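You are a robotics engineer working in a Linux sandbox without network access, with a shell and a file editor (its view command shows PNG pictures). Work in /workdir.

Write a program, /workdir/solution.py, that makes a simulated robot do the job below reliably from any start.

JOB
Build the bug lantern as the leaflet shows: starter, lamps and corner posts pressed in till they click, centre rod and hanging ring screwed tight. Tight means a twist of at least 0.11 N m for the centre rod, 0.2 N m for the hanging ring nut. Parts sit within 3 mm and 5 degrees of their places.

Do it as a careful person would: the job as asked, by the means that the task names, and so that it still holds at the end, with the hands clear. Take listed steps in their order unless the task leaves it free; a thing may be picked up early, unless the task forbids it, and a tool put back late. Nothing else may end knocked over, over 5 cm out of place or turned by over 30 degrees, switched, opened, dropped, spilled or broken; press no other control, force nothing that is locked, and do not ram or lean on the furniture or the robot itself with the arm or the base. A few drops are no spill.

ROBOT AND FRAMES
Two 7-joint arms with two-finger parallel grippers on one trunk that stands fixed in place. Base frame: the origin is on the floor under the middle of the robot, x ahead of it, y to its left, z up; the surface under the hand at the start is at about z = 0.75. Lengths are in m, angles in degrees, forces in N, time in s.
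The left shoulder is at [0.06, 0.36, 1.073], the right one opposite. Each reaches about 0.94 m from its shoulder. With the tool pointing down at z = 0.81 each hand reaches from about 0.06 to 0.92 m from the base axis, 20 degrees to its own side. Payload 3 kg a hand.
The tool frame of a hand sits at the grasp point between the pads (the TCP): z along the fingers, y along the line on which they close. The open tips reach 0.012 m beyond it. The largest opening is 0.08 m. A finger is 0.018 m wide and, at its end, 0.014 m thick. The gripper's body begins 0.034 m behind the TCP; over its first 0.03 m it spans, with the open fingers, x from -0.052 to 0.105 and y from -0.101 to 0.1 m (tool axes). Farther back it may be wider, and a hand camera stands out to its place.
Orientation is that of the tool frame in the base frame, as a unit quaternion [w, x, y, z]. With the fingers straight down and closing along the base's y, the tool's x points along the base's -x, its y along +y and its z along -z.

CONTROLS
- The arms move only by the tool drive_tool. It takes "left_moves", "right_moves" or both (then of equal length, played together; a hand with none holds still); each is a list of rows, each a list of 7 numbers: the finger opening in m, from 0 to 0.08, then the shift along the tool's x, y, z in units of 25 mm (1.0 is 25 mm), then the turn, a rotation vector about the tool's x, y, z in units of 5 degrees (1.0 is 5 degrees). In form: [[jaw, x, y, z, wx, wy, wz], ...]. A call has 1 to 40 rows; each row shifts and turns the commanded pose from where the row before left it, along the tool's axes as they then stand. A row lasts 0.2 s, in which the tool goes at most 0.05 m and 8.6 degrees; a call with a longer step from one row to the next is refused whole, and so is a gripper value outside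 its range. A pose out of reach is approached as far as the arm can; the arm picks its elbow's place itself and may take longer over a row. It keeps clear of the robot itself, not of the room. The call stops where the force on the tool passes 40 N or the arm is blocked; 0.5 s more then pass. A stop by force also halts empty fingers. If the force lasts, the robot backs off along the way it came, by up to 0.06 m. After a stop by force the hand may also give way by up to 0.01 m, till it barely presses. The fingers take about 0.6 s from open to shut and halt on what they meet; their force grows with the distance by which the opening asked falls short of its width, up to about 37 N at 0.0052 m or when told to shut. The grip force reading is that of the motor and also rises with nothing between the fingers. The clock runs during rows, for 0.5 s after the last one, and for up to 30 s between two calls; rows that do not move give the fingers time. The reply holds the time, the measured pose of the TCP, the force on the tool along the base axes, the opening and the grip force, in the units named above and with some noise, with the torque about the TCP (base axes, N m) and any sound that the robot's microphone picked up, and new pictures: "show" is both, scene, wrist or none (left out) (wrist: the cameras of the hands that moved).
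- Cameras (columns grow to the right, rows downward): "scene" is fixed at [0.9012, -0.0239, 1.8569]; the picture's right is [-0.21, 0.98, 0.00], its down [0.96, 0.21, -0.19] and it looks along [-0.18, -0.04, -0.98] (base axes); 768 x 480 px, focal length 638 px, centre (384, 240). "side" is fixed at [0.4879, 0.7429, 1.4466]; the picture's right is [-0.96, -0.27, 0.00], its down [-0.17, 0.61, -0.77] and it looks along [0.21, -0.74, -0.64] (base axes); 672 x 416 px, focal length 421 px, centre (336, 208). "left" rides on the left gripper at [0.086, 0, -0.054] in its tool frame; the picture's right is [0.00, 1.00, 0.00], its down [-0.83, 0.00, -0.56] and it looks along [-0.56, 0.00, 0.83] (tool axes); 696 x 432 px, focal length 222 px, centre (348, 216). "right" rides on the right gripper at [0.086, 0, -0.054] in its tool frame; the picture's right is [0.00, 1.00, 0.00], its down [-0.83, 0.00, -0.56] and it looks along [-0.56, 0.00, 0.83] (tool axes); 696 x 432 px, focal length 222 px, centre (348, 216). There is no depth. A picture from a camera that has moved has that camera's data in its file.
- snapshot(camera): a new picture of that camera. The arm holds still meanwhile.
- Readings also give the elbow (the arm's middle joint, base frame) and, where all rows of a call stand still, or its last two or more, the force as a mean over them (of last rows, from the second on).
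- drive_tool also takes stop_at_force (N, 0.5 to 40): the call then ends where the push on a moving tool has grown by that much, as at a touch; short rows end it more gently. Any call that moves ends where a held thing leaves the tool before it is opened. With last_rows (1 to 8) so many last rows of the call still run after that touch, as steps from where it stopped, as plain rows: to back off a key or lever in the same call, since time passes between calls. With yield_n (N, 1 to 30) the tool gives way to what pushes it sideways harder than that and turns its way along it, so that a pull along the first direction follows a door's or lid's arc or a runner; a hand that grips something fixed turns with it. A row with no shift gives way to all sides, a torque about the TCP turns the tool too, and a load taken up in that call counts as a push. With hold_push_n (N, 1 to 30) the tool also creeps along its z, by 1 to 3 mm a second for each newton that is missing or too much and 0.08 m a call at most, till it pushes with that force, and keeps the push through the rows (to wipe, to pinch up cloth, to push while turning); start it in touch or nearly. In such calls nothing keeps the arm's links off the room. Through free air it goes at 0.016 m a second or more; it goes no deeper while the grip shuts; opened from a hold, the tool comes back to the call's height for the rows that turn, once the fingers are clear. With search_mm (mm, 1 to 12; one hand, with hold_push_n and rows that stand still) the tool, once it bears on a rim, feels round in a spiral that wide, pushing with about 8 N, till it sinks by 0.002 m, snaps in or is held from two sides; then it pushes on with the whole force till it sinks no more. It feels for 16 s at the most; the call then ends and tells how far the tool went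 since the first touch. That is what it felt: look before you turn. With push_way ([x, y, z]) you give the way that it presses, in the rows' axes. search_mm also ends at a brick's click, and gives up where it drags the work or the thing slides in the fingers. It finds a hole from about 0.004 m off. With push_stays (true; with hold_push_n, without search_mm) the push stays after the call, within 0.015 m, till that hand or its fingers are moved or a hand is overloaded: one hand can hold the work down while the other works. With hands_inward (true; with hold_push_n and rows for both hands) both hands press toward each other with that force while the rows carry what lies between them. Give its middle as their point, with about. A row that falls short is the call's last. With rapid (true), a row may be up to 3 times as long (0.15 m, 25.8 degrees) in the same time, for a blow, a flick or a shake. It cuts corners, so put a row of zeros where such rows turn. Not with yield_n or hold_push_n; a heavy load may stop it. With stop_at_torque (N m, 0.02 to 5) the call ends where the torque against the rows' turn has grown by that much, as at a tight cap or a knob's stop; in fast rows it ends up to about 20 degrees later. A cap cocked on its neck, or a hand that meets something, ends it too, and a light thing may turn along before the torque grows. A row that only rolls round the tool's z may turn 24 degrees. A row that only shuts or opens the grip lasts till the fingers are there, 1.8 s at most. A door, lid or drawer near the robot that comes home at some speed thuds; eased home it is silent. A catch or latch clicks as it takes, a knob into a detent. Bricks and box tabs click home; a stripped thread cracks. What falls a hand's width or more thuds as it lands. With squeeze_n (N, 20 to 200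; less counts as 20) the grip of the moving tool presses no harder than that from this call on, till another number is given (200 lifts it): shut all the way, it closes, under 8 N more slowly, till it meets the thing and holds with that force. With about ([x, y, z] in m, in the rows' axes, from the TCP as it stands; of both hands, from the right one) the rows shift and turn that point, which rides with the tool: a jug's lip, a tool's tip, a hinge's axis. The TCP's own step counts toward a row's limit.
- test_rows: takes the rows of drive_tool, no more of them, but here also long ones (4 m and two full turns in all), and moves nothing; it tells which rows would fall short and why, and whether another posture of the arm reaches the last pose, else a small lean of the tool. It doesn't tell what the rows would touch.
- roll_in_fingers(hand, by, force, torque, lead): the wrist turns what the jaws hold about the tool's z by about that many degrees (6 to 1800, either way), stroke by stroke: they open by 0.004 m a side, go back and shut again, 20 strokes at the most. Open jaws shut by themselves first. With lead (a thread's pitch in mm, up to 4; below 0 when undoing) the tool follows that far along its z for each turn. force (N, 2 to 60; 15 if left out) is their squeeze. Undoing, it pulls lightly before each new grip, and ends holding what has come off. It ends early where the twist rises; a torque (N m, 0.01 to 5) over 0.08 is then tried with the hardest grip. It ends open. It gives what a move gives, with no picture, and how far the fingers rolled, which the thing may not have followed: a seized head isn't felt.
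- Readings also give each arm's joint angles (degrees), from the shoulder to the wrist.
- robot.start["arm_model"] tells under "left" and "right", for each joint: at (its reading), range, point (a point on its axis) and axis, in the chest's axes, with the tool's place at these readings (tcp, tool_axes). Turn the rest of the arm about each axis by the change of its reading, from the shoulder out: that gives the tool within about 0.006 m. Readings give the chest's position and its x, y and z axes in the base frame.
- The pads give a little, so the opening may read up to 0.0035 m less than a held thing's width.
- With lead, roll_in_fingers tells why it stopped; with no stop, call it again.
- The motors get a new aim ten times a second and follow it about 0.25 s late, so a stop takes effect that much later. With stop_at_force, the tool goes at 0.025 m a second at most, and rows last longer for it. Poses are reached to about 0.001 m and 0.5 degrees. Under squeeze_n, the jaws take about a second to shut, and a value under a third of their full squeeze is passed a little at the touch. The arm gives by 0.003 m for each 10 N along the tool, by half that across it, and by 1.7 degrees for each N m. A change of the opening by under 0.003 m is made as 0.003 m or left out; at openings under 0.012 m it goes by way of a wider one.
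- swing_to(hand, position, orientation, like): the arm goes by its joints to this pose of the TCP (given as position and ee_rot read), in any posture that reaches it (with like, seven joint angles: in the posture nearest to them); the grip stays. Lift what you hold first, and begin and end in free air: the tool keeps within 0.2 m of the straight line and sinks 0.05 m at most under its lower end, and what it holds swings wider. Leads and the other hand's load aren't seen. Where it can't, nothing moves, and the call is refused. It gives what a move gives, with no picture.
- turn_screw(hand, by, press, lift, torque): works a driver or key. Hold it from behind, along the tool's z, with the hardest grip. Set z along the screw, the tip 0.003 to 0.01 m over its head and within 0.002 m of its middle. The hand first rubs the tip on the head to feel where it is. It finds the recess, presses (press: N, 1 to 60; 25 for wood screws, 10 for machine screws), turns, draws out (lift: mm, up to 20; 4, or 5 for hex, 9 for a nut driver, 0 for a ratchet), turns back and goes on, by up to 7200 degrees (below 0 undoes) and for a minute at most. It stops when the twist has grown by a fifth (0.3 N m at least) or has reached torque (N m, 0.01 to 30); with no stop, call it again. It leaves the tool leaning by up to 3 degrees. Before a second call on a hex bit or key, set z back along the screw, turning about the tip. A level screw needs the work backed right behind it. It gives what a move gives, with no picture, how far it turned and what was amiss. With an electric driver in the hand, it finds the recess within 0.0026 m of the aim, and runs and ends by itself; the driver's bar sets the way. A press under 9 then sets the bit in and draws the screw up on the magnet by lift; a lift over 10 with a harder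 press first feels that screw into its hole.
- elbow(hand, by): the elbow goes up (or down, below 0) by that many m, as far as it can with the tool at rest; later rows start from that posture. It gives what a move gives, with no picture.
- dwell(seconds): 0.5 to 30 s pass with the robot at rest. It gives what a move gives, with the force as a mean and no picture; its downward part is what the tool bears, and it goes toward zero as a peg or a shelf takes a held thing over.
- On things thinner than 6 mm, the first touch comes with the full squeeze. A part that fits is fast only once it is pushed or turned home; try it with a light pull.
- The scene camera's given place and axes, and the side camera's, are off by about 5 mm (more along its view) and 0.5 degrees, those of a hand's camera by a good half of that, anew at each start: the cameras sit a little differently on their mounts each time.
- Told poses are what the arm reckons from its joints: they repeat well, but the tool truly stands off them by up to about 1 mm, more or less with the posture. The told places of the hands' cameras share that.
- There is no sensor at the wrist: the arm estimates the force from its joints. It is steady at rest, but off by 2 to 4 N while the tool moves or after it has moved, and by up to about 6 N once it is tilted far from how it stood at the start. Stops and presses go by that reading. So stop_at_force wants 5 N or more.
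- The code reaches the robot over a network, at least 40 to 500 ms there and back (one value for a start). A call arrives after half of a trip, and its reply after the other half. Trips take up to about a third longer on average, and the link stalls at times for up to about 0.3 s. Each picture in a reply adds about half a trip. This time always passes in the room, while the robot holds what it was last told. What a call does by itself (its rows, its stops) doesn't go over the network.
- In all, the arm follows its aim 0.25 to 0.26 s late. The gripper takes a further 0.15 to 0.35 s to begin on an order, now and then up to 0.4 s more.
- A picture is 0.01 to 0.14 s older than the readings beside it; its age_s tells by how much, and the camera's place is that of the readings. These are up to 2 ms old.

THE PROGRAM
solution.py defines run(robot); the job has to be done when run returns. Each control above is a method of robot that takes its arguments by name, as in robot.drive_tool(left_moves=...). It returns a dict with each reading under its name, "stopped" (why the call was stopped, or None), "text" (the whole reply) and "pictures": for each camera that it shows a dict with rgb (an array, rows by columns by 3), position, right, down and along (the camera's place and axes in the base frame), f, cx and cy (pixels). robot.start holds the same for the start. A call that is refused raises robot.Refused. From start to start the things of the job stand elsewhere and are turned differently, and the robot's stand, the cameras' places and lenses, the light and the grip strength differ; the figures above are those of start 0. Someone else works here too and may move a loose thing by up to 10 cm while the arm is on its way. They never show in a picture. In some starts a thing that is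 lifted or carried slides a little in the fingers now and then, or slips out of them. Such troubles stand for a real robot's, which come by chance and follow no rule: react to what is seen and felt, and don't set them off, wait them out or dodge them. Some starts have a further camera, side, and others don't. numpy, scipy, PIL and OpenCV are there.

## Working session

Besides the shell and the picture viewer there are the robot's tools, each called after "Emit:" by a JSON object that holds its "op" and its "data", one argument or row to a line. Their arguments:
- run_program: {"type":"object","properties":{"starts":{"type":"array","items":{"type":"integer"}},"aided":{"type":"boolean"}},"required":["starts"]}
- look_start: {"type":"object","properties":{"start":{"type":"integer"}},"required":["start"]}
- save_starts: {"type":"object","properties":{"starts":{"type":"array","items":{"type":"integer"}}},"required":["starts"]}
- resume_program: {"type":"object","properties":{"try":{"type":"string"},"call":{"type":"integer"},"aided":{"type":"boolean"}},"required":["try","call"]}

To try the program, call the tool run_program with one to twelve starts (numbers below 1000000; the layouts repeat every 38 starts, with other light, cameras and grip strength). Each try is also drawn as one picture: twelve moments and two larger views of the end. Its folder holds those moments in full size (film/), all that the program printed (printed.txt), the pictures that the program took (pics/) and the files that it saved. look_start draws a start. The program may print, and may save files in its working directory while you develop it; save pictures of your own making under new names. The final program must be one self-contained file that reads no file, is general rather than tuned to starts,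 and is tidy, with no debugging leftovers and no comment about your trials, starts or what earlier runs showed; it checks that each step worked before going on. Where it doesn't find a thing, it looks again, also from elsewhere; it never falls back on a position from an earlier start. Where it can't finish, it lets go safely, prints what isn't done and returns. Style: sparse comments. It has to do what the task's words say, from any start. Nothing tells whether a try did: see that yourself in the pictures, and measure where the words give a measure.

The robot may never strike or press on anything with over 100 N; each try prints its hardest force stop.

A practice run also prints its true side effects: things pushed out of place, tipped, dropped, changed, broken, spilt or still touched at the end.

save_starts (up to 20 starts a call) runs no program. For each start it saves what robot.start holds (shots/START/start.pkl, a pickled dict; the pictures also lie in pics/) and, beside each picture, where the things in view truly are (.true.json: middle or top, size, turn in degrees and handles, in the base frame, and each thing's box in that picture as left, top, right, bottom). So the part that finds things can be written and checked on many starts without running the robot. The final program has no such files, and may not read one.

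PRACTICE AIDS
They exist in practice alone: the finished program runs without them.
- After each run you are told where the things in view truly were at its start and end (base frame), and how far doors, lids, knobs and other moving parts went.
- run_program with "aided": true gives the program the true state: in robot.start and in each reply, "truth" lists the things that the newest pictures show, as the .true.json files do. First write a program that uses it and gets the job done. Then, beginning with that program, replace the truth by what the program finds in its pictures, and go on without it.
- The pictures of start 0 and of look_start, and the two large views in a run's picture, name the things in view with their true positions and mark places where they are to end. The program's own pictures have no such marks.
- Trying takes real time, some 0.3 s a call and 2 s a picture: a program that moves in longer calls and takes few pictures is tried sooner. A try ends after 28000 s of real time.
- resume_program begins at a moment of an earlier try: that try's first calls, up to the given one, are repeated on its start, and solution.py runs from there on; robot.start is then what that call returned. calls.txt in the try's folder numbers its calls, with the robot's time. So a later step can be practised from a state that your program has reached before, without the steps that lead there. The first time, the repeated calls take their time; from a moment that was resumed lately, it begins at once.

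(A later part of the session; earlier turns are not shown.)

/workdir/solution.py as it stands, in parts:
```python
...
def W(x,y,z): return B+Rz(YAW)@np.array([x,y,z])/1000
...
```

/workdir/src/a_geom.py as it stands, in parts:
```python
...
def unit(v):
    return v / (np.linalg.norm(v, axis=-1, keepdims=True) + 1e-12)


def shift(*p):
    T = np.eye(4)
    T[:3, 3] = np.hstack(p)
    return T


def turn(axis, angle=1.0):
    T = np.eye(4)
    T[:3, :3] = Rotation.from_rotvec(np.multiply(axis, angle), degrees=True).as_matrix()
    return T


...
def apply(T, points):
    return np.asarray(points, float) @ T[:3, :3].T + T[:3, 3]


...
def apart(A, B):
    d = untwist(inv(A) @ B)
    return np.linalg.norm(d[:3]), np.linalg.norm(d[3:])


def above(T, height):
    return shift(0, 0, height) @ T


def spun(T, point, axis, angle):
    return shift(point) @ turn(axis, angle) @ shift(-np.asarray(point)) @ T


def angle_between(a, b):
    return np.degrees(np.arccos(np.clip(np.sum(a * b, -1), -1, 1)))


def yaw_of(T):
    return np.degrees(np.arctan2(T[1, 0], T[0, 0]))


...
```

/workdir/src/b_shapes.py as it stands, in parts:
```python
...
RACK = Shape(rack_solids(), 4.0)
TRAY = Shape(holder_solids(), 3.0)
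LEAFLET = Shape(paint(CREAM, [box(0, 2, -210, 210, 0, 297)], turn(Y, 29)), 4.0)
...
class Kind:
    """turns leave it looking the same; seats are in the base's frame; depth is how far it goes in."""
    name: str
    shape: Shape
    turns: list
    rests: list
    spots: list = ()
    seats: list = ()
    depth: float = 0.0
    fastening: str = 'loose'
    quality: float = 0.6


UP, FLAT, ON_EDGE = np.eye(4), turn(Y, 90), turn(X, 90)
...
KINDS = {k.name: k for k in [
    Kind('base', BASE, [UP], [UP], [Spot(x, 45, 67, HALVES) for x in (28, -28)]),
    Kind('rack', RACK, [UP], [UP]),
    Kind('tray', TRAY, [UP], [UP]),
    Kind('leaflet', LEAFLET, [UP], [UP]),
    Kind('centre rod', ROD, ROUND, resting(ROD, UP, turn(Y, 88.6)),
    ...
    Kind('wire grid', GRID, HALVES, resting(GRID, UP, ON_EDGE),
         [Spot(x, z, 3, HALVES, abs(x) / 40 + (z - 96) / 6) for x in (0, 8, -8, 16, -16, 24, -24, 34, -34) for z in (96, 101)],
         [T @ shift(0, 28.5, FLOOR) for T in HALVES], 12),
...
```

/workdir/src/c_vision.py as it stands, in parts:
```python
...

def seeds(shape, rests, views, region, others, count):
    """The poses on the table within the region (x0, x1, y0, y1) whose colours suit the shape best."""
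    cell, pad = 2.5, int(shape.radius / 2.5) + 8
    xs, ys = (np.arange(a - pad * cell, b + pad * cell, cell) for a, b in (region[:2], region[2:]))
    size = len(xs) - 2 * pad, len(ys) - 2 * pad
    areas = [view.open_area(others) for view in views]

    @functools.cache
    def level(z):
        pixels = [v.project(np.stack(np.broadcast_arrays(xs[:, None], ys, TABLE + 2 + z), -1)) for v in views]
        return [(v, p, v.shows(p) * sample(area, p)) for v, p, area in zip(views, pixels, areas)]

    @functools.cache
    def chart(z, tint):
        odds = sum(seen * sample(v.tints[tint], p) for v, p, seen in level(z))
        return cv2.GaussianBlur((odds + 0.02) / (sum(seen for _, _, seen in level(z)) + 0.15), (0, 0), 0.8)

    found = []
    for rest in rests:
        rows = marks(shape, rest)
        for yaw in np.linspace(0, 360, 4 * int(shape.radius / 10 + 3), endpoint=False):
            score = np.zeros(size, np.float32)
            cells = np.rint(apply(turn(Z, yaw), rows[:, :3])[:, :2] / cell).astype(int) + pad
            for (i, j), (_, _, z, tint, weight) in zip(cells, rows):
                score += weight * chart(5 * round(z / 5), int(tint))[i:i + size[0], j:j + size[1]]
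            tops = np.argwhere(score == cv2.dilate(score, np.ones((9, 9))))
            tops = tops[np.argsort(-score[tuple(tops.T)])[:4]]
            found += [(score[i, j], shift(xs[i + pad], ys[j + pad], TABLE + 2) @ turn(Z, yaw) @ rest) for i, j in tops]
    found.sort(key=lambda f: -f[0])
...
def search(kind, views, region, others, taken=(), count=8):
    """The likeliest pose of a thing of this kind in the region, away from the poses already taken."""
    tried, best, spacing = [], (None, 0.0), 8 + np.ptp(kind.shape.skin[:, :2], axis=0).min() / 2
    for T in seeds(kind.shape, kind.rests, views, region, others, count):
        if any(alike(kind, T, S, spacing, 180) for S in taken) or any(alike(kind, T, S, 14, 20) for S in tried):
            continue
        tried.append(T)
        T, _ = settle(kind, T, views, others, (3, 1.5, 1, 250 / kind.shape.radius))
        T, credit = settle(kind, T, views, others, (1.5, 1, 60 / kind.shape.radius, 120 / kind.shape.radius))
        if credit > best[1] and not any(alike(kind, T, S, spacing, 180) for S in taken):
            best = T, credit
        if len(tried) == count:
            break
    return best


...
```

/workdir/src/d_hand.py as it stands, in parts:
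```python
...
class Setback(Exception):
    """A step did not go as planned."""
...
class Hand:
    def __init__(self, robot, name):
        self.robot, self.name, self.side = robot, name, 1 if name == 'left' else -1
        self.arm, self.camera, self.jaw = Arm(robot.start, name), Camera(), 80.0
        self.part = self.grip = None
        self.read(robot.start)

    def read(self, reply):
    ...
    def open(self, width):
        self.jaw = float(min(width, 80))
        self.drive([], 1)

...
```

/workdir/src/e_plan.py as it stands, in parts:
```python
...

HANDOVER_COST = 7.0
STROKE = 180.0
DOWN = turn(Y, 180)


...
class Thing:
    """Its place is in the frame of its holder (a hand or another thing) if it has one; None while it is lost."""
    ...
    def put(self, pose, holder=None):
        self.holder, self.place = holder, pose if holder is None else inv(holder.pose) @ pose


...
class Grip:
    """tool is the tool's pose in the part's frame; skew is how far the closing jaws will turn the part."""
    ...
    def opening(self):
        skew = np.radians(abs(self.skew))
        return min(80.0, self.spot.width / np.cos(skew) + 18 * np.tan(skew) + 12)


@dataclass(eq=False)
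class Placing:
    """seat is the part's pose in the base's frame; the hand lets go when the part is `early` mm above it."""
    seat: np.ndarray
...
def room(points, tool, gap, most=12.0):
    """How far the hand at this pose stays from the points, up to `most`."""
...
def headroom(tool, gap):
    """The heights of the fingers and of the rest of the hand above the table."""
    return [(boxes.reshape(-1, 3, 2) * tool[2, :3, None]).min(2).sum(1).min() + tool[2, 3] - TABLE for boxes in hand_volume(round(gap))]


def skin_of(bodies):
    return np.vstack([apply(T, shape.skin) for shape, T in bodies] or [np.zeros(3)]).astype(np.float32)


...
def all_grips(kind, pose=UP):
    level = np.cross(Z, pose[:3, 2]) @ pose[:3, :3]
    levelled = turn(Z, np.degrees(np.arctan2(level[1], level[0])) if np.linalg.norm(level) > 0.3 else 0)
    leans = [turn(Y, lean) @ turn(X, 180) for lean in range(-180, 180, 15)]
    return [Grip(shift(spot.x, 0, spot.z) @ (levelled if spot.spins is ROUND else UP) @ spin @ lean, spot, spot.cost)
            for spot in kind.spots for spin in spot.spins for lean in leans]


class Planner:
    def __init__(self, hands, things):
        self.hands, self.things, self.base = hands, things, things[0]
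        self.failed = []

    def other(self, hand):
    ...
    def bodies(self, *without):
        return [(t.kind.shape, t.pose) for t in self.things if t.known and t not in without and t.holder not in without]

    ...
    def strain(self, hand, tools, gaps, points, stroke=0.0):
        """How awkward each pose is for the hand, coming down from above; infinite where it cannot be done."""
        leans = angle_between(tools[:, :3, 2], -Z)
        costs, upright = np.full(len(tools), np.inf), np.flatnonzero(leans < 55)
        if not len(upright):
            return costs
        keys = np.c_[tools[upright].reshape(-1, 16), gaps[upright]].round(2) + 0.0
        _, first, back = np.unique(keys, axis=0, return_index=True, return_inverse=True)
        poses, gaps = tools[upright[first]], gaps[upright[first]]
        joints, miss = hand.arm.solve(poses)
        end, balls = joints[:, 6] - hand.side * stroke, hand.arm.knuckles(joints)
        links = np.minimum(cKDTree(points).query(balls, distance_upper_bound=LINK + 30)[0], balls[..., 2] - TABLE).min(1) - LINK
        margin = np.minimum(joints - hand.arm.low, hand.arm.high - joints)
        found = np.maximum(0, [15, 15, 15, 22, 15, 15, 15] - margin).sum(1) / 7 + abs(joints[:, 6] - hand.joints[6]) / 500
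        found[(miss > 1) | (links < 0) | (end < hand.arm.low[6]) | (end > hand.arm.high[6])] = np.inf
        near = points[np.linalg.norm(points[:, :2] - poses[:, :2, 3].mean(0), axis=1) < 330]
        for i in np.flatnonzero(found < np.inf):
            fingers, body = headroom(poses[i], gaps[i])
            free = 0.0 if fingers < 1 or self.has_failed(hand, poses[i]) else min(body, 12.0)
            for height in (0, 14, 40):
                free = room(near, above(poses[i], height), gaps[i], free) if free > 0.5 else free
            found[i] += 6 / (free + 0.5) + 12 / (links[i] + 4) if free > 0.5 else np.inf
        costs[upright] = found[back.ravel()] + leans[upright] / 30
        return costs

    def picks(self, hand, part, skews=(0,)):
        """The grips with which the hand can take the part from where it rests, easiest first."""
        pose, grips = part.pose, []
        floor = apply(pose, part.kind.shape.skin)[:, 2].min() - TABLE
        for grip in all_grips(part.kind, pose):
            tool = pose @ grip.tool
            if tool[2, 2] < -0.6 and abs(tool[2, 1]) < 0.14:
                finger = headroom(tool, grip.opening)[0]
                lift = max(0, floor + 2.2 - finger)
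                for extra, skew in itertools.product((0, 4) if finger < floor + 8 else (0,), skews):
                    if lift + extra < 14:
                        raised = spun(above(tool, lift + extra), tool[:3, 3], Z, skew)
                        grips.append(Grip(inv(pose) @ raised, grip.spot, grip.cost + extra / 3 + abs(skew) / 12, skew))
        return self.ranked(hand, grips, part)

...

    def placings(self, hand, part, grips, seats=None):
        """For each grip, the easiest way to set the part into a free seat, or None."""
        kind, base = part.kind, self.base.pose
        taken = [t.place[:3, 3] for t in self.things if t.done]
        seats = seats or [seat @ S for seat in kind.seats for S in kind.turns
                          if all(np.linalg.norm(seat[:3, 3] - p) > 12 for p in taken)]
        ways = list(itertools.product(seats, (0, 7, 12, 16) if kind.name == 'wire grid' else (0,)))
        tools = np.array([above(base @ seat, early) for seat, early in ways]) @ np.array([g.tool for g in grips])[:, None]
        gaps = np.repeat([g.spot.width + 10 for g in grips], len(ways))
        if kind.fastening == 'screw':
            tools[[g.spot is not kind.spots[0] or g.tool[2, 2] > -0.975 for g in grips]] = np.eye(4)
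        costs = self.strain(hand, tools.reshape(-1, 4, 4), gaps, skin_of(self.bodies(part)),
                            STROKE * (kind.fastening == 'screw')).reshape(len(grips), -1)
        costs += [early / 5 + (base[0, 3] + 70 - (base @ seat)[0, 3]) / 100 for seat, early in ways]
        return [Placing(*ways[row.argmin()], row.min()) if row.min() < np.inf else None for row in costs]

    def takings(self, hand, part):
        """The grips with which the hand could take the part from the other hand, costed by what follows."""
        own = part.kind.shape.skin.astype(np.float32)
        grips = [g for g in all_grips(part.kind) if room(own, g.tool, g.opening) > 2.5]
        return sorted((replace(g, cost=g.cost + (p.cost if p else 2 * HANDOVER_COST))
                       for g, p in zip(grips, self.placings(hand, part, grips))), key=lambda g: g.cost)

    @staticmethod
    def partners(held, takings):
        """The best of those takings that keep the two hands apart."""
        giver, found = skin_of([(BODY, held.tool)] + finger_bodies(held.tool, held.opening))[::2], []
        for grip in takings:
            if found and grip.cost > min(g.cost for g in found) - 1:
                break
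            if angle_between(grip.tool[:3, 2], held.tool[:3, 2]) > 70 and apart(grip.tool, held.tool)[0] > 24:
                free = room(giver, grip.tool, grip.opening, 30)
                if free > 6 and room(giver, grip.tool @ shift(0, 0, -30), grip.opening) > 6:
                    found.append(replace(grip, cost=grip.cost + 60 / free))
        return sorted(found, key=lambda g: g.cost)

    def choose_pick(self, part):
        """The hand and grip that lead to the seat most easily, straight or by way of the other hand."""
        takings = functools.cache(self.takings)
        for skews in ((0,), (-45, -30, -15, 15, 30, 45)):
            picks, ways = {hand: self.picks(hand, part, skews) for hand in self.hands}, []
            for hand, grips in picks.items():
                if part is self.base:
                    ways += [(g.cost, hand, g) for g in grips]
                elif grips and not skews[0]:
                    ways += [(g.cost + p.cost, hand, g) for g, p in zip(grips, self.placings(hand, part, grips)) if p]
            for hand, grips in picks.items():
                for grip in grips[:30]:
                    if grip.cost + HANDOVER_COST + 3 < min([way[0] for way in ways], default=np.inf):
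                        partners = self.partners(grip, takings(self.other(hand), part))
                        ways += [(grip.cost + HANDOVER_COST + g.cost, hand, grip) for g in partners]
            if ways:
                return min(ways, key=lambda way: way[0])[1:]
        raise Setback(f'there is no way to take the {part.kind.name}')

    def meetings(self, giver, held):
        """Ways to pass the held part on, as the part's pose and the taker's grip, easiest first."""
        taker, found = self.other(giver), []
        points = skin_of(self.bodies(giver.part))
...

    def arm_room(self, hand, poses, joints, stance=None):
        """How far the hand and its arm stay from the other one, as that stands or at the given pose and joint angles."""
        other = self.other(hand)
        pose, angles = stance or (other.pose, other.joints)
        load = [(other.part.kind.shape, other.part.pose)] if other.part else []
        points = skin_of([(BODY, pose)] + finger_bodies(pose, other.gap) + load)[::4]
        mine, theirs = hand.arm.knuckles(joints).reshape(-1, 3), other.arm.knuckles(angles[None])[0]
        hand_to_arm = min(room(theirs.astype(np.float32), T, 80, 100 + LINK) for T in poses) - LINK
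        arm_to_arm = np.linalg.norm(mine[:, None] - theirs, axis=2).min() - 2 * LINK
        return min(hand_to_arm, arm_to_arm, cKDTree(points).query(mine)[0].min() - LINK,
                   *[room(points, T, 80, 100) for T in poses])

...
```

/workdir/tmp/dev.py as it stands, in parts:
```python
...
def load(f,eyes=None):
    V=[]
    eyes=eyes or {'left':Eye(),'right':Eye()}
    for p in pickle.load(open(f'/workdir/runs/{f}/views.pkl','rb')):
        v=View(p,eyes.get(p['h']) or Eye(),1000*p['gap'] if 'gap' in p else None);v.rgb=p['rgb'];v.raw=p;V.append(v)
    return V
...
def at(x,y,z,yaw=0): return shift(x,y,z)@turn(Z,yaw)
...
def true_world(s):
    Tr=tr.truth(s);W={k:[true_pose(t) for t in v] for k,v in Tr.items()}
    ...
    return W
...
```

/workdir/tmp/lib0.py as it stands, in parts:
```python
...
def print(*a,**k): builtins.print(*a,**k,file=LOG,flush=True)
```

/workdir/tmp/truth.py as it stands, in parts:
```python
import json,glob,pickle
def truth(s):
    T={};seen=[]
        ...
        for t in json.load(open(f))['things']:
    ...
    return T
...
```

View /workdir/start0/pics/000_scene.png

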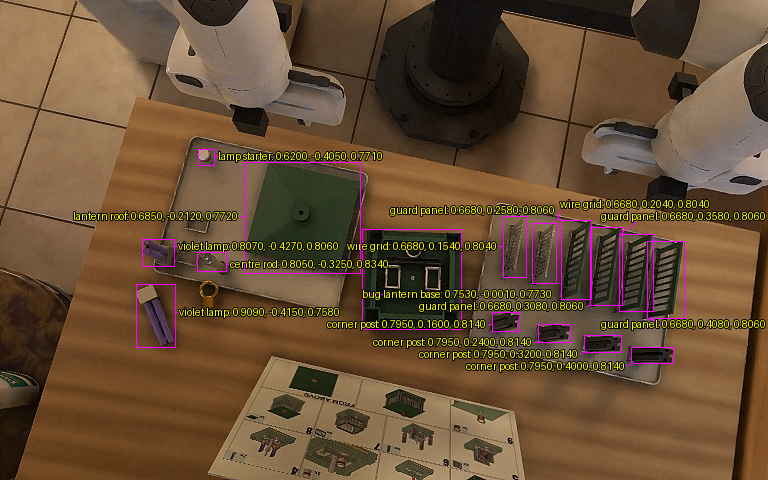

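```bash
cd /workdir; grep -n -E "PICK|PLACE|MEET|SETBACK" tmp/mock/0.txt | cut -c1-240 | head -30; grep -B12 -m1 SETBACK tmp/mock/0.txt | cut -c1-200; python3 tmp/truth.py | cut -c1-220; cat tmp/o1.txt | grep -v SETBACK
```

```text
38:    1    24    3 PICK base left spot(-28,45,w67) at [-28.   0.  45.] along [   0.    0. -100.] x [-100.    0.    0.] skew 0 cost 1.5 lean 0 [ 26.  60.  -0.  65.   0.  55. -54.]
52:    2    41    3 PICK centre rod right spot(0,134,w5) at [  0.   0. 134.] along [   0.    0. -100.] x [-100.    0.    0.] skew 0 cost 1.0 lean 0 [ 3. 47.  0. 75. -0. 58.  3.]
61:    2    52    3 PLACE centre rod right [ 0.  0. 36.] early 0 cost 1.4 lean 0 room 12.0 [ 31.  35.   0.  91.   0.  54. -89.]
81:    4    78    5 PICK starter right spot(0,31,w20.8) at [ 0.  0. 31.] along [ 13.  22. -97.] x [48. 84. 26.] skew 0 cost 2.2 lean 15 [-18.  31.  13. 126.  23.  19.  91.]
90:    4    91    5 PLACE starter right [  0. -48.  30.] early 0 cost 3.8 lean 15 room 3.4 [  34.   36.   -1.  114.   -1.   15. -175.]
113:    6   117    7 PICK lamp right spot(0,67,w27) at [-12.7   0.   66.6] along [ 87. -23.  44.] x [-50. -44.  75.] skew -30 cost 10.2 lean 28 [  -6.   77.    5.   48.    4.   28. -197.]
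127:    7   133    9 MEET lamp right [ 661.5   87.1 1048.4] z[-12 -57 -82] yaw 68.4 spot(0,12,w32) at [ 0.  0. 12.] along [-50.  -0.  87.] x [-87.   0. -50.] skew 0 cost 17.3 room 18
148:    9   159   11 MEET lamp left [671.2 102.7 996.2] z[-31 -83  46] yaw 80.6 spot(0,91,w27) at [ 0.  0. 91.] along [-26.   0. -97.] x [-97.   0.  26.] skew 0 cost 4.2 room 52
164:   10   183   11 PLACE lamp right [-34.   0.  30.] early 0 cost 2.3 lean 15 room 5.6 [ 39.  48.  -4.  75. -10.  67. -49.]
187:   11   209   12 PICK lamp right spot(0,91,w27) at [ 0.  0. 91.] along [ 50.  -0. -87.] x [87.  0. 50.] skew 0 cost 2.0 lean 30 [ 10.  53. -13.  76. -25.  53. -78.]
196:   11   223   13 PLACE lamp right [34.  0. 30.] early 0 cost 3.0 lean 30 room 6.2 [  9.  35.  17. 106.  34.  33.  86.]
218:   16   242   17 PICK wire grid left spot(34,101,w3) at [ 34.   0. 101.] along [   0.   -0. -100.] x [100.   0.   0.] skew 0 cost 2.8 lean 0 [  18.   37.   -0.   98.    0.   45. -162.]
228:   16   259   18 PLACE wire grid left [ 0.  28.5 30. ] early 16 cost 7.4 lean 0 room 1.2 [ 28.  38.  -0.  89.   0.  53. -62.]
246:   19   275   21 PICK wire grid right spot(-24,101,w3) at [-24.   0. 101.] along [ 50.  -0. -87.] x [87.  0. 50.] skew 0 cost 3.5 lean 30 [  56.   56.  -14.   73.  -20.   34. -115.]
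248:   20   281   21 SETBACK: the right hand has no free way
251:   22   283   23 PICK wire grid right spot(-24,101,w3) at [-24.   0. 101.] along [ 50.  -0. -87.] x [87.  0. 50.] skew 0 cost 3.5 lean 30 [  56.   56.  -14.   73.  -20.   34. -115.]
253:   22   284   23 SETBACK: the right hand has no free way
256:   23   286   25 PICK wire grid right spot(-24,101,w3) at [-24.   0. 101.] along [ 50.  -0. -87.] x [87.  0. 50.] skew 0 cost 3.5 lean 30 [  56.   56.  -14.   73.  -20.   34. -115.]
258:   24   287   25 SETBACK: the right hand has no free way
261:   25   289   26 PICK wire grid right spot(-24,101,w3) at [-24.   0. 101.] along [ 50.  -0. -87.] x [87.  0. 50.] skew 0 cost 3.5 lean 30 [  56.   56.  -14.   73.  -20.   34. -115.]
263:   26   290   27 SETBACK: the right hand has no free way
266:   27   292   28 PICK wire grid right spot(-24,101,w3) at [-24.   0. 101.] along [ 50.  -0. -87.] x [87.  0. 50.] skew 0 cost 3.5 lean 30 [  56.   56.  -14.   73.  -20.   34. -115.]
268:   27   293   28 SETBACK: the right hand has no free way
271:   29   295   30 PICK wire grid right spot(-24,101,w3) at [-24.   0. 101.] along [ 50.  -0. -87.] x [87.  0. 50.] skew 0 cost 3.5 lean 30 [  56.   56.  -14.   73.  -20.   34. -115.]
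273:   29   297   30 SETBACK: the right hand has no free way
276:   31   299   32 PICK wire grid right spot(-24,101,w3) at [-24.   0. 101.] along [ 50.  -0. -87.] x [87.  0. 50.] skew 0 cost 3.5 lean 30 [  56.   56.  -14.   73.  -20.   34. -115.]
278:   31   300   32 SETBACK: the right hand has no free way
281:   33   302   34 PICK wire grid right spot(-24,101,w3) at [-24.   0. 101.] along [ 50.  -0. -87.] x [87.  0. 50.] skew 0 cost 3.5 lean 30 [  56.   56.  -14.   73.  -20.   34. -115.]
283:   33   303   34 SETBACK: the right hand has no free way
   17   270   18   sight 0.80 [-0.  0.  0.  0. -0. -0.] ERR [0. 0. 0.] tilt 0.0/0.0 yaw 90.0/90.0
   17   270   18   line up [  0.  -0. -16.] 0.0
   17   272   18     #152 l drive 3  [683.5  34.  901. ] q [ 40  39 -15  89  12  54 -69] F [0, 0, 0.0] T [0, 0, 0] gap 3.0/0  
   17   273   18     #153 l drive 1 {'stop_at_force': 6} [683.5  34.  897. ] q [ 40  39 -15  89  12  54 -69] F [0, 0, 0.0] T [0, 0, 0] gap 3.0/0  
   17   273   18   lowered 0.0
   17   274   18     #154 l drive 1  [683.5  34.  897. ] q [ 40  39 -15  89  12  54 -69] F [0, 0, 0.0] T [0, 0, 0] gap 13.0/0  
   17   275   18     #155 l drive 3  [683.5  34.  942. ] q [ 41  36 -16  88  11  58 -69] F [0, 0, 0.0] T [0, 0, 0] gap 13.0/0  
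   17   275   18   view 37 left
   17   275   18   view 38 right
   17   275   18 DONE wire grid q 0.80 [ 0.  0.  0. -0. -0.  0.] ERR [0. 0. 0.] tilt 0.0/0.0 yaw 90.0/90.0
   19   275   21 PICK wire grid right spot(-24,101,w3) at [-24.   0. 101.] along [ 50.  -0. -87.] x [87.  0. 50.] skew 0 cost 3.5 lean 30 [  56.   56.  -14.   73.  -20.   34. -115.]
   20   281   21     #158 l drive 19  [ 560.  380. 1040.] q [ 35  -8 -37 130  -5  56   2] F [0, 0, 0.0] T [0, 0, 0] gap 13.0/0  
   20   281   21 SETBACK: the right hand has no free way
0 B 0.753,-0.001/-80 G 0.668,0.154/0 R 0.685,-0.212/0 S 0.620,-0.405,0.771/0/0 rod 0.805,-0.325/0 L 0.909,-0.415,0.758/38/92 0.807,-0.427,0.806/-85/0
1 B 0.716,0.095/-92 G 0.668,0.254/0 R 0.657,-0.124/90 S 0.610,-0.302,0.771/0/0 rod 0.795,-0.223/0 L 0.890,-0.207,0.758/97/92 0.756,-0.387,0.758/-175/92
2 B 0.732,0.065/-91 G 0.668,0.204/0 R 0.678,-0.172/0 S 0.612,-0.365,0.771/0/0 rod 0.797,-0.286/0 L 0.902,-0.394,0.758/48/92 0.916,-0.192,0.758/70/92
3 B 0.693,0.056/-91 G 0.668,0.204/0 R 0.685,-0.162/0 S 0.620,-0.355,0.771/0/0 rod 0.805,-0.275/0 L 0.874,-0.203,0.758/-99/92 0.879,-0.329,0.758/-112/92
4 B 0.756,-0.008/-92 G 0.718,0.154/0 R 0.735,-0.212/0 S 0.670,-0.405,0.771/0/0 rod 0.855,-0.325/0 L 0.796,-0.487,0.758/175/92 0.952,-0.419,0.758/-78/92
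5 B 0.736,0.157/-83 G 0.668,0.304/0 R 0.685,-0.062/0 S 0.620,-0.255,0.771/0/0 rod 0.805,-0.175/0 L 0.895,-0.124,0.758/-97/92 0.878,-0.185,0.802/-117/0
6 B 0.688,0.095/-96 G 0.668,0.254/0 R 0.685,-0.112/0 S 0.620,-0.305,0.771/0/0 rod 0.805,-0.225/0 L 0.878,-0.263,0.802/-175/0 0.911,-0.175,0.758/80/92
7 B 0.760,0.048/-102 G 0.668,0.204/0 R 0.737,-0.153/-178 S 0.620,-0.355,0.771/0/0 rod 0.805,-0.275/0 L 0.862,-0.363,0.758/79/92 0.905,-0.259,0.758/113/92
8 B 0.767,0.042/-86 G 0.668,0.204/0 R 0.713,-0.167/-8 S 0.613,-0.360,0.771/-1/0 rod 0.800,-0.284/-1 L 0.733,-0.348,0.806/-1/0 0.899,-0.250,0.758/-121/92
9 B 0.716,0.057/-93 G 0.668,0.204/0 R 0.674,-0.169/175 S 0.620,-0.355,0.771/0/0 rod 0.805,-0.275/0 L 0.893,-0.302,0.758/65/92 0.864,-0.191,0.758/-80/92
10 B 0.706,0.001/-85 G 0.668,0.154/0 R 0.681,-0.210/-2 S 0.609,-0.401,0.771/-2/0 rod 0.797,-0.327/-2 L 0.861,-0.261,0.758/105/92 0.900,-0.383,0.758/122/92
11 B 0.717,0.051/-92 G 0.668,0.204/0 R 0.685,-0.162/0 S 0.620,-0.355,0.771/0/0 rod 0.805,-0.275/0 L 0.740,-0.340,0.806/0/0 0.901,-0.213,0.758/71/92
12 B 0.721,0.101/-91 G 0.668,0.254/0 R 0.685,-0.112/0 S 0.620,-0.305,0.771/0/0 rod 0.805,-0.225/0 L 0.900,-0.156,0.758/156/92 0.886,-0.295,0.758/-111/92
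13 B 0.756,-0.013/-93 G 0.718,0.154/0 R 0.731,-0.217/1 S 0.669,-0.411,0.771/1/0 rod 0.853,-0.328/1 L 0.900,-0.455,0.758/-105/92 0.913,-0.297,0.758/-103/92
14 B 0.710,0.099/-172 G 0.668,0.254/0 R 0.685,-0.112/0 S 0.620,-0.305,0.771/0/0 rod 0.805,-0.225/0 L 0.904,-0.235,0.758/-103/92 0.866,-0.345,0.758/-144/92
15 B 0.711,0.098/-89 G 0.668,0.254/0 R 0.677,-0.101/0 S 0.612,-0.294,0.771/0/0 rod 0.797,-0.214/0 L 0.905,-0.283,0.758/-116/92 0.746,-0.365,0.758/-179/92
16 B 0.732,0.097/-89 G 0.668,0.254/0 R 0.685,-0.112/0 S 0.620,-0.305,0.771/0/0 rod 0.805,-0.225/0 L 0.740,-0.290,0.806/0/0 0.900,-0.207,0.758/-115/92
17 B 0.763,0.093/-94 G 0.668,0.254/0 R 0.685,-0.112/0 S 0.620,-0.305,0.771/0/0 rod 0.805,-0.225/0 L 0.909,-0.237,0.758/108/92 0.870,-0.384,0.758/162/92
18 B 0.736,0.055/-95 G 0.668,0.204/0 R 0.677,-0.158/2 S 0.618,-0.353,0.771/2/0 rod 0.800,-0.267/2 L 0.902,-0.355,0.758/-166/92 0.904,-0.227,0.758/-86/92
19 B 0.728,-0.011/-90 G 0.668,0.154/0 R 0.673,-0.221/1 S 0.613,-0.416,0.771/1/0 rod 0.796,-0.331/1 L 0.732,-0.398,0.806/1/0 0.882,-0.251,0.758/72/92
20 B 0.740,0.107/-94 G 0.689,0.253/2 R 0.673,-0.125/3 S 0.617,-0.321,0.771/3/0 rod 0.798,-0.233/3 L 0.904,-0.326,0.758/42/92 0.903,-0.154,0.758/-150/92
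21 B 0.754,0.047/97 G 0.679,0.203/-1 R 0.685,-0.162/0 S 0.620,-0.355,0.771/0/0 rod 0.805,-0.275/0 L 0.908,-0.396,0.758/-106/92 0.874,-0.182,0.758/92/92
22 B 0.727,-0.010/85 G 0.718,0.154/0 R 0.729,-0.218/0 S 0.666,-0.411,0.771/0/0 rod 0.850,-0.330/0 L 0.815,-0.388,0.806/101/0 0.926,-0.458,0.758/29/92
23 B 0.734,-0.048/-86 G 0.668,0.104/0 R 0.685,-0.262/0 S 0.620,-0.455,0.771/0/0 rod 0.805,-0.375/0 L 0.915,-0.297,0.758/81/92 0.901,-0.409,0.758/-159/92
24 B 0.689,0.053/-85 G 0.668,0.204/0 R 0.685,-0.162/0 S 0.620,-0.355,0.771/0/0 rod 0.805,-0.275/0 L 0.756,-0.415,0.758/-177/92 0.915,-0.233,0.758/-72/92
25 B 0.712,0.099/-92 G 0.668,0.254/0 R 0.667,-0.119/4 S 0.616,-0.316,0.771/4/0 rod 0.795,-0.223/4 L 0.913,-0.193,0.758/-30/92 0.776,-0.363,0.758/3/92
26 B 0.732,0.011/177 G 0.668,0.154/0 R 0.678,-0.213/1 S 0.616,-0.407,0.771/1/0 rod 0.799,-0.325/1 L 0.916,-0.439,0.758/-80/92 0.795,-0.390,0.806/1/0
27 B 0.693,-0.004/-81 G 0.668,0.154/0 R 0.685,-0.212/0 S 0.620,-0.405,0.771/0/0 rod 0.805,-0.325/0 L 0.874,-0.292,0.802/94/0 0.909,-0.395,0.758/102/92
28 B 0.729,0.000/-168 G 0.718,0.154/0 R 0.732,-0.225/0 S 0.669,-0.418,0.771/0/0 rod 0.853,-0.337/0 L 0.925,-0.290,0.758/87/92 0.957,-0.405,0.802/54/0
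29 B 0.818,0.100/-89 G 0.718,0.254/0 R 0.724,-0.102/1 S 0.662,-0.296,0.771/1/0 rod 0.846,-0.213/1 L 0.834,-0.382,0.758/0/92 0.946,-0.350,0.758/-93/92
30 B 0.771,0.097/-91 G 0.668,0.254/0 R 0.677,-0.112/5 S 0.628,-0.310,0.771/5/0 rod 0.806,-0.215/5 L 0.895,-0.343,0.758/31/92 0.890,-0.168,0.758/83/92
31 B 0.717,0.058/100 G 0.668,0.204/0 R 0.685,-0.162/0 S 0.620,-0.355,0.771/0/0 rod 0.805,-0.275/0 L 0.895,-0.197,0.758/-134/92 0.797,-0.381,0.806/-82/0
32 B 0.702,0.044/-97 G 0.668,0.204/0 R 0.675,-0.171/2 S 0.617,-0.367,0.771/2/0 rod 0.799,-0.280/2 L 0.912,-0.300,0.758/81/92 0.767,-0.344,0.806/-37/0
33 B 0.723,0.055/-89 G 0.668,0.204/0 R 0.686,-0.153/1 S 0.625,-0.347,0.771/1/0 rod 0.808,-0.263/1 L 0.745,-0.330,0.806/1/0 0.917,-0.367,0.758/16/92
34 B 0.763,0.049/-94 G 0.668,0.204/0 R 0.685,-0.162/0 S 0.620,-0.355,0.771/0/0 rod 0.805,-0.275/0 L 0.904,-0.226,0.758/71/92 0.865,-0.375,0.758/86/92
35 B 0.686,0.046/-175 G 0.668,0.204/0 R 0.685,-0.162/0 S 0.620,-0.355,0.771/0/0 rod 0.805,-0.275/0 L 0.709,-0.441,0.758/174/92 0.898,-0.245,0.758/-106/92
36 B 0.718,0.006/-83 G 0.668,0.154/0 R 0.685,-0.212/0 S 0.620,-0.405,0.771/0/0 rod 0.805,-0.325/0 L 0.728,-0.423,0.806/82/0 0.802,-0.426,0.806/-1/0
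37 B 0.713,0.050/79 G 0.668,0.204/0 R 0.685,-0.162/0 S 0.620,-0.355,0.771/0/0 rod 0.805,-0.275/0 L 0.786,-0.380,0.806/99/0 0.897,-0.326,0.758/-134/92
38 B 0.753,-0.001/-80 G 0.668,0.154/0 R 0.685,-0.212/0 S 0.620,-0.405,0.771/0/0 rod 0.805,-0.325/0 L 0.909,-0.415,0.758/38/92 0.807,-0.427,0.806/-85/0
39 B 0.716,0.094/-92 G 0.668,0.254/0 R 0.657,-0.124/90 S 0.610,-0.303,0.771/0/0 rod 0.795,-0.223/0 L 0.890,-0.207,0.758/97/92 0.755,-0.387,0.758/-175/92
0 meets 2 skews ['-30'] Setback: too many setbacks
1 meets 3 skews ['-30']    38   626   71 FINISHED
2 meets 3 skews ['-15']    36   616  106 FINISHED
3 meets 2 skews ['-45', '15']    34   618  140 FINISHED
4 meets 0 skews [] Setback: too many setbacks
5 meets 0 skews [] Setback: too many setbacks
6 meets 2 skews ['-30']    29   581  199 FINISHED
7 meets 3 skews ['30', '45']    31   625  230 FINISHED
```

```bash
cd /workdir; pkill -f mock.py; cp -r src tmp/src_v1; python3 - <<'EOF'
import re
p='src/e_plan.py';s=open(p).read()
s=s.replace('''HANDOVER_COST = 7.0
STROKE = 180.0
DOWN = turn(Y, 180)
''','''DETOUR_COST = 9.0
FIRST_TURN, STROKE = 75.0, 180.0
''')
a=s.index('    def placings(');b=s.index('    def arm_room(')
s=s[:a]+'''    def placings(self, hand, part, grips, seats=None):
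        """For each grip, the easiest way to set the part into a free seat, or None."""
        kind, base = part.kind, self.base.pose
        taken = [t.place[:3, 3] for t in self.things if t.holder is self.base]
        seats = seats or [seat @ S for seat in kind.seats for S in kind.turns
                          if all(np.linalg.norm(seat[:3, 3] - p) > 12 for p in taken)]
        ways = list(itertools.product(seats, (0, 4, 7) if kind.name == 'wire grid' else (0,)))
        gaps, points = np.repeat([g.release for g in grips], len(ways)), skin_of(self.bodies(part))
        ends = [[above(base @ seat, early) @ turn(Z, -angle) for seat, early in ways] @ np.array([g.tool for g in grips])[:, None]
                for angle in (0, FIRST_TURN)[:1 + (kind.fastening == 'screw')]]
        costs = np.max([self.strain(hand, tools.reshape(-1, 4, 4), gaps, points) for tools in ends], 0).reshape(len(grips), -1)
        costs += [early / 7 + (base[0, 3] + 70 - (base @ seat)[0, 3]) / 100 for seat, early in ways]
        return [Placing(*ways[row.argmin()], row.min()) if row.min() < np.inf else None for row in costs]

    def straight_ways(self, hand, part):
        """The grips that lead straight to a seat, costed by the whole way."""
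        grips = self.picks(hand, part)
        return [replace(g, cost=g.cost + p.cost) for g, p in zip(grips, self.placings(hand, part, grips) if grips else []) if p]

    def choose_pick(self, parts):
        """The part, hand and grip that lead to a seat most easily, if need be by way of a better resting place."""
        ways = [(part, hand, g) for part in parts for hand in self.hands for g in self.straight_ways(hand, part)]
        for skews in ((0,), (-45, -30, -15, 15, 30, 45)):
            if not ways or min(way[2].cost for way in ways) > DETOUR_COST + 4:
                ways += [(part, hand, replace(g, cost=g.cost + DETOUR_COST)) for part in parts if part.holder is None
                         for hand in self.hands for g in self.picks(hand, part, skews)]
        if not ways:
            raise Setback(f'there is no way to take the {parts[0].kind.name}')
        return min(ways, key=lambda way: way[2].cost)

    def grounded(self, thing, pose, within=5.0):
        """The pose set down flat on the table or in the tray beneath it, if it is nearly so."""
        shape = thing.kind.shape
        middle = apply(pose, shape.middle)
        for rest in thing.kind.rests:
            up = pose[:3, :3] @ rest[2, :3]
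            if up[2] > 0.99:
                pose = spun(pose, middle, unit(np.cross(up, Z)), angle_between(up, Z))
        in_tray = thing in self.parts and any((abs(apply(inv(t.pose), middle)[:2]) < [124, 164]).all()
                                              for t in (self.rack, self.tray) if t.known)
        drop = apply(pose, shape.skin)[:, 2].min() - TABLE - 4 * in_tray
        return above(pose, -drop * (drop < within))

    def laying(self, hand):
        """A free place to lay the held part down, from where it can be taken straight to its seat."""
        part, points = hand.part, skin_of(self.bodies(hand.part))
        tree, shape = cKDTree(points[points[:, 2] > TABLE + 6, :2]), part.kind.shape
        sites = np.vstack([apply(t.pose, [(x, y, 0) for x in range(-80, 200, 15) for y in range(-120, 121, 15)])
                           for t in (self.tray, self.rack)])
        reach = np.linalg.norm((sites - hand.arm.points[0])[:, :2], axis=1)
        merit = np.minimum(tree.query(sites[:, :2])[0], 70) - np.maximum(reach - 720, 0) / 3
        chosen = []
        for site in sites[np.argsort(-merit)]:
            if len(chosen) < 4 and all(np.linalg.norm(site - other) > 40 for other in chosen):
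                chosen.append(site)
        lying = shift(-apply(hand.source, shape.middle)) @ hand.source
        poses = [self.grounded(part, shift(site) @ turn(Z, yaw) @ lying, 100) for site in chosen for yaw in range(0, 360, 30)]
        poses = [above(T, max(0, 2 - headroom(T @ hand.grip.tool, hand.grip.release)[0] + self.floor(part, T)))
                 for T in poses if tree.query(apply(T, shape.skin)[:, :2])[0].min() > 8]
        costs = self.strain(hand, np.reshape(poses, (-1, 4, 4)) @ hand.grip.tool, np.full(len(poses), hand.grip.release), points)
        held, best, placeable = (part.place, hand), (np.inf, None), None
        for i in np.argsort(costs)[:np.isfinite(costs).sum()]:
            part.put(self.grounded(part, poses[i], 100))
            if placeable is None:
                grips = self.reaches(part)
                placeable = [replace(g, cost=g.cost + p.cost) for g, p in zip(grips, self.placings(hand, part, grips)) if p]
            onward = [g.cost for g in self.ranked(hand, placeable, part)]
            best = min(best, (costs[i] / 2 + min(onward, default=100), poses[i]), key=lambda way: way[0])
        part.place, part.holder = held
        return best[1]

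    def wrench(self, part):
        """The hand and grip for turning a started part from above."""
        spot = part.kind.spots[0]
        grips = [Grip(shift(0, 0, spot.z) @ spin @ turn(X, 180), spot, 0.0) for spin in spot.spins]
        ways = [(hand, g) for hand in self.hands for g in self.ranked(hand, grips, part, STROKE)]
        if not ways:
            raise Setback(f'there is no way to turn the {part.kind.name}')
        return min(ways, key=lambda way: way[1].cost + apart(way[0].pose, part.pose)[0] / 200)

'''+s[b:]
a=s.index('    def picks(');b=s.index('    def placings(')
s=s[:a]+'''    @staticmethod
    def floor(part, pose):
        return apply(pose, part.kind.shape.skin)[:, 2].min() - TABLE

    def reaches(self, part, skews=(0,)):
        """The grips on a resting part that come from above with level jaws and keep off its support."""
        pose, floor, grips = part.pose, self.floor(part, part.pose), []
        for grip in all_grips(part.kind, pose):
            tool = pose @ grip.tool
            if tool[2, 2] < -0.6 and abs(tool[2, 1]) < 0.14:
                finger = headroom(tool, grip.opening)[0]
                lift = max(0, floor + 2.2 - finger)
                for extra, skew in itertools.product((0, 4) if finger < floor + 8 else (0,), skews):
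                    if lift + extra < 14:
                        raised = spun(above(tool, lift + extra), tool[:3, 3], Z, skew)
                        grips.append(Grip(inv(pose) @ raised, grip.spot, grip.cost + extra / 3 + abs(skew) / 12, skew))
        return grips

    def ranked(self, hand, grips, part, stroke=0.0):
        """Those of the grips that the hand can take on the part, easiest first."""
        costs = self.strain(hand, part.pose @ np.reshape([g.tool for g in grips], (-1, 4, 4)),
                            np.array([g.opening for g in grips]), skin_of(self.bodies()), stroke)
        return sorted((replace(g, cost=g.cost + c) for g, c in zip(grips, costs) if c < np.inf), key=lambda g: g.cost)

    def picks(self, hand, part, skews=(0,)):
        return self.ranked(hand, self.reaches(part, skews), part)

'''+s[b:]
s=s.replace('''        return min(80.0, self.spot.width / np.cos(skew) + 18 * np.tan(skew) + 12)
''','''        return min(80.0, self.spot.width / np.cos(skew) + 18 * np.tan(skew) + 12)

    @property
    def release(self):
        return self.spot.width + 6
''')
s=s.replace('''    def __init__(self, hands, things):
        self.hands, self.things, self.base = hands, things, things[0]
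        self.failed = []
''','''    def __init__(self, hands, things):
        self.hands, self.things, self.failed = hands, things, []
        self.base, self.rack, self.tray, self.leaflet, *self.parts = things
''')
s=s.replace("+ abs(joints[:, 6] - hand.joints[6]) / 500\n","+ abs(joints[:, 6] - hand.joints[6]) / 500\n        found += np.maximum(0, -hand.side * poses[:, 1, 3] - 120) / 20\n")
open(p,'w').write(s)
p='src/d_hand.py';s=open(p).read()
s=s.replace("self.part = self.grip = None","self.part = self.grip = self.source = None")
open(p,'w').write(s)
p='src/b_shapes.py';s=open(p).read()
s=s.replace("""    quality: float = 0.6
""","""    quality: float = 0.6
    swivel: float = 180.0
""")
s=s.replace("Kind('leaflet', LEAFLET, [UP], [UP]),","Kind('leaflet', LEAFLET, [UP], [UP], swivel=30),")
s=s.replace("Kind('rack', RACK, [UP], [UP]),","Kind('rack', RACK, [UP], [UP], swivel=45),")
s=s.replace("Kind('tray', TRAY, [UP], [UP]),","Kind('tray', TRAY, [UP], [UP], swivel=45),")
s=s.replace("for x in (0, 8, -8, 16, -16, 24, -24, 34, -34) for z in (96, 101)]","for x in (0, 8, -8, 16, -16, 24, -24, 34, -34, 42, -42) for z in (96, 101)]")
open(p,'w').write(s)
p='src/c_vision.py';s=open(p).read()
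s=s.replace('''def seeds(shape, rests, views, region, others, count):
    """The poses on the table within the region (x0, x1, y0, y1) whose colours suit the shape best."""
''','''def seeds(kind, views, region, others, count):
    """The poses on the table within the region (x0, x1, y0, y1) whose colours suit the kind best."""
    shape = kind.shape
''')
s=s.replace("for rest in rests:\n        rows = marks","for rest in kind.rests:\n        rows = marks")
s=s.replace("for yaw in np.linspace(0, 360, 4 * int(shape.radius / 10 + 3), endpoint=False):","for yaw in np.arange(-kind.swivel, kind.swivel, 90 / int(shape.radius / 10 + 3)):")
s=s.replace("seeds(kind.shape, kind.rests, views, region, others, count)","seeds(kind, views, region, others, count)")
open(p,'w').write(s)
EOF
cat > /tmp/pl.py <<'EOF'
exec(open('/workdir/tmp/dev.py').read())
REV={'bug lantern base':'base','lantern roof':'roof','lamp starter':'starter','violet lamp':'lamp'}
def world(n):
    d=pickle.load(open(f'/workdir/shots/{n}/start.pkl','rb'));W=true_world(n)
    R=type('R',(),{'start':d});hands=[Hand(R,'left'),Hand(R,'right')]
    mid=(W['rack'][0]+W['tray'][0])[:3,3]/2
    th=[Thing(KINDS['base'],at(mid[0]-55,mid[1],750,90*round(yaw_of(W['bug lantern base'][0])/90))),Thing(KINDS['rack'],W['rack'][0]),Thing(KINDS['tray'],W['tray'][0]),Thing(KINDS['leaflet'])]
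    for k,v in W.items():
        if k not in('rack','tray','bug lantern base'):
            for T in v:
                t=Thing(KINDS[REV.get(k,k)],T);low=apply(T,t.kind.shape.skin)[:,2].min()-TABLE;t.place=above(T,(4 if low>2 else 0)-low);th.append(t)
    return Planner(hands,th)
def parts(P,name): return [t for t in P.parts if t.kind.name==name]
def seat(P,name,n=9):
    for t,S in list(zip(parts(P,name),KINDS[name].seats))[:n]: t.holder,t.place,t.done=P.base,above(S,-6*(name=='centre rod')),True
def gt(g): return 'spot(%g,%g,w%g) at %s along %s x %s skew %g cost %.1f' % (g.spot.x, g.spot.z, g.spot.width, g.tool[:3, 3].round(), (100 * g.tool[:3, 2]).round(), (100 * g.tool[:3, 0]).round(), g.skew, g.cost)
EOF
cp /tmp/pl.py tmp/pl.py; cat > tmp/t13.py <<'EOF'
exec(open('/workdir/tmp/pl.py').read())
for n in (0,14):
    P=world(n)
    for k in('centre rod','starter','lamp'): seat(P,k)
    for i in range(2):
        g=[t for t in parts(P,'wire grid') if not t.done]
        for h in P.hands[:1]:
            for part in g:
                ws=sorted(P.straight_ways(h,part),key=lambda g:g.cost)
                for w in ws[:3]:
                    p=P.placings(h,part,[w])[0];T=above(P.base.pose@p.seat,p.early)@w.tool
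                    print(n,i,h.name,part.pose[:2,3],gt(w),p.seat[:2,3],p.early,'%.1f room %.1f'%(p.cost,room(skin_of(P.bodies(part)),T,w.release)))
        part,h,w=P.choose_pick(g);p=P.placings(h,part,[w])[0];part.holder,part.place,part.done=P.base,p.seat,True
EOF
OMP_NUM_THREADS=1 python3 tmp/t13.py
```

```text
0 0 left [668. 204.] spot(16,96,w3) at [16.  0. 96.] along [-50.   0. -87.] x [-87.   0.  50.] skew 0 cost 9.6 [ 0.  28.5] 7 7.2 room 1.7
0 0 left [668. 204.] spot(-16,96,w3) at [-16.   0.  96.] along [ 50.   0. -87.] x [-87.   0. -50.] skew 0 cost 9.7 [ 0.  28.5] 7 7.2 room 1.7
0 0 left [668. 204.] spot(16,101,w3) at [ 16.   0. 101.] along [-50.   0. -87.] x [-87.   0.  50.] skew 0 cost 9.8 [ 0.  28.5] 0 6.6 room 0.7
0 0 left [668. 154.] spot(16,96,w3) at [16.  0. 96.] along [-50.   0. -87.] x [-87.   0.  50.] skew 0 cost 9.6 [ 0.  28.5] 7 7.2 room 1.7
0 0 left [668. 154.] spot(-16,96,w3) at [-16.   0.  96.] along [ 50.   0. -87.] x [-87.   0. -50.] skew 0 cost 9.7 [ 0.  28.5] 7 7.2 room 1.7
0 0 left [668. 154.] spot(16,101,w3) at [ 16.   0. 101.] along [-50.   0. -87.] x [-87.   0.  50.] skew 0 cost 9.8 [ 0.  28.5] 0 6.6 room 0.7
0 1 left [668. 154.] spot(16,96,w3) at [16.  0. 96.] along [-50.   0. -87.] x [-87.   0.  50.] skew 0 cost 10.1 [ -0.  -28.5] 7 7.7 room 1.7
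0 1 left [668. 154.] spot(-16,96,w3) at [-16.   0.  96.] along [ 50.   0. -87.] x [-87.   0. -50.] skew 0 cost 10.3 [ -0.  -28.5] 4 7.8 room 0.7
0 1 left [668. 154.] spot(16,101,w3) at [ 16.   0. 101.] along [-50.   0. -87.] x [-87.   0.  50.] skew 0 cost 10.3 [ -0.  -28.5] 0 7.1 room 0.7
14 0 left [668. 304.] spot(16,96,w3) at [16.  0. 96.] along [-50.   0. -87.] x [-87.   0.  50.] skew 0 cost 9.9 [ -0.  -28.5] 4 7.4 room 0.7
14 0 left [668. 304.] spot(16,96,w3) at [16.  0. 96.] along [-50.  -0. -87.] x [ 87.   0. -50.] skew 0 cost 10.1 [ 0.  28.5] 7 7.5 room 1.7
14 0 left [668. 304.] spot(16,101,w3) at [ 16.   0. 101.] along [-50.   0. -87.] x [-87.   0.  50.] skew 0 cost 10.2 [ -0.  -28.5] 0 6.9 room 0.7
14 0 left [668. 254.] spot(16,96,w3) at [16.  0. 96.] along [-50.   0. -87.] x [-87.   0.  50.] skew 0 cost 9.9 [ -0.  -28.5] 4 7.4 room 0.7
14 0 left [668. 254.] spot(-16,96,w3) at [-16.   0.  96.] along [ 50.  -0. -87.] x [87.  0. 50.] skew 0 cost 10.1 [ -0.  -28.5] 4 7.4 room 0.7
14 0 left [668. 254.] spot(-16,96,w3) at [-16.   0.  96.] along [ 50.   0. -87.] x [-87.   0. -50.] skew 0 cost 10.1 [ 0.  28.5] 7 7.5 room 1.7
14 1 left [668. 254.] spot(16,96,w3) at [16.  0. 96.] along [-50.   0. -87.] x [-87.   0.  50.] skew 0 cost 9.9 [ 0.  28.5] 7 7.4 room 1.7
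14 1 left [668. 254.] spot(-16,96,w3) at [-16.   0.  96.] along [ 50.  -0. -87.] x [87.  0. 50.] skew 0 cost 10.1 [ 0.  28.5] 7 7.4 room 1.7
14 1 left [668. 254.] spot(-16,96,w3) at [-16.   0.  96.] along [ 50.   0. -87.] x [-87.   0. -50.] skew 0 cost 10.1 [ 0.  28.5] 7 7.5 room 1.7
```

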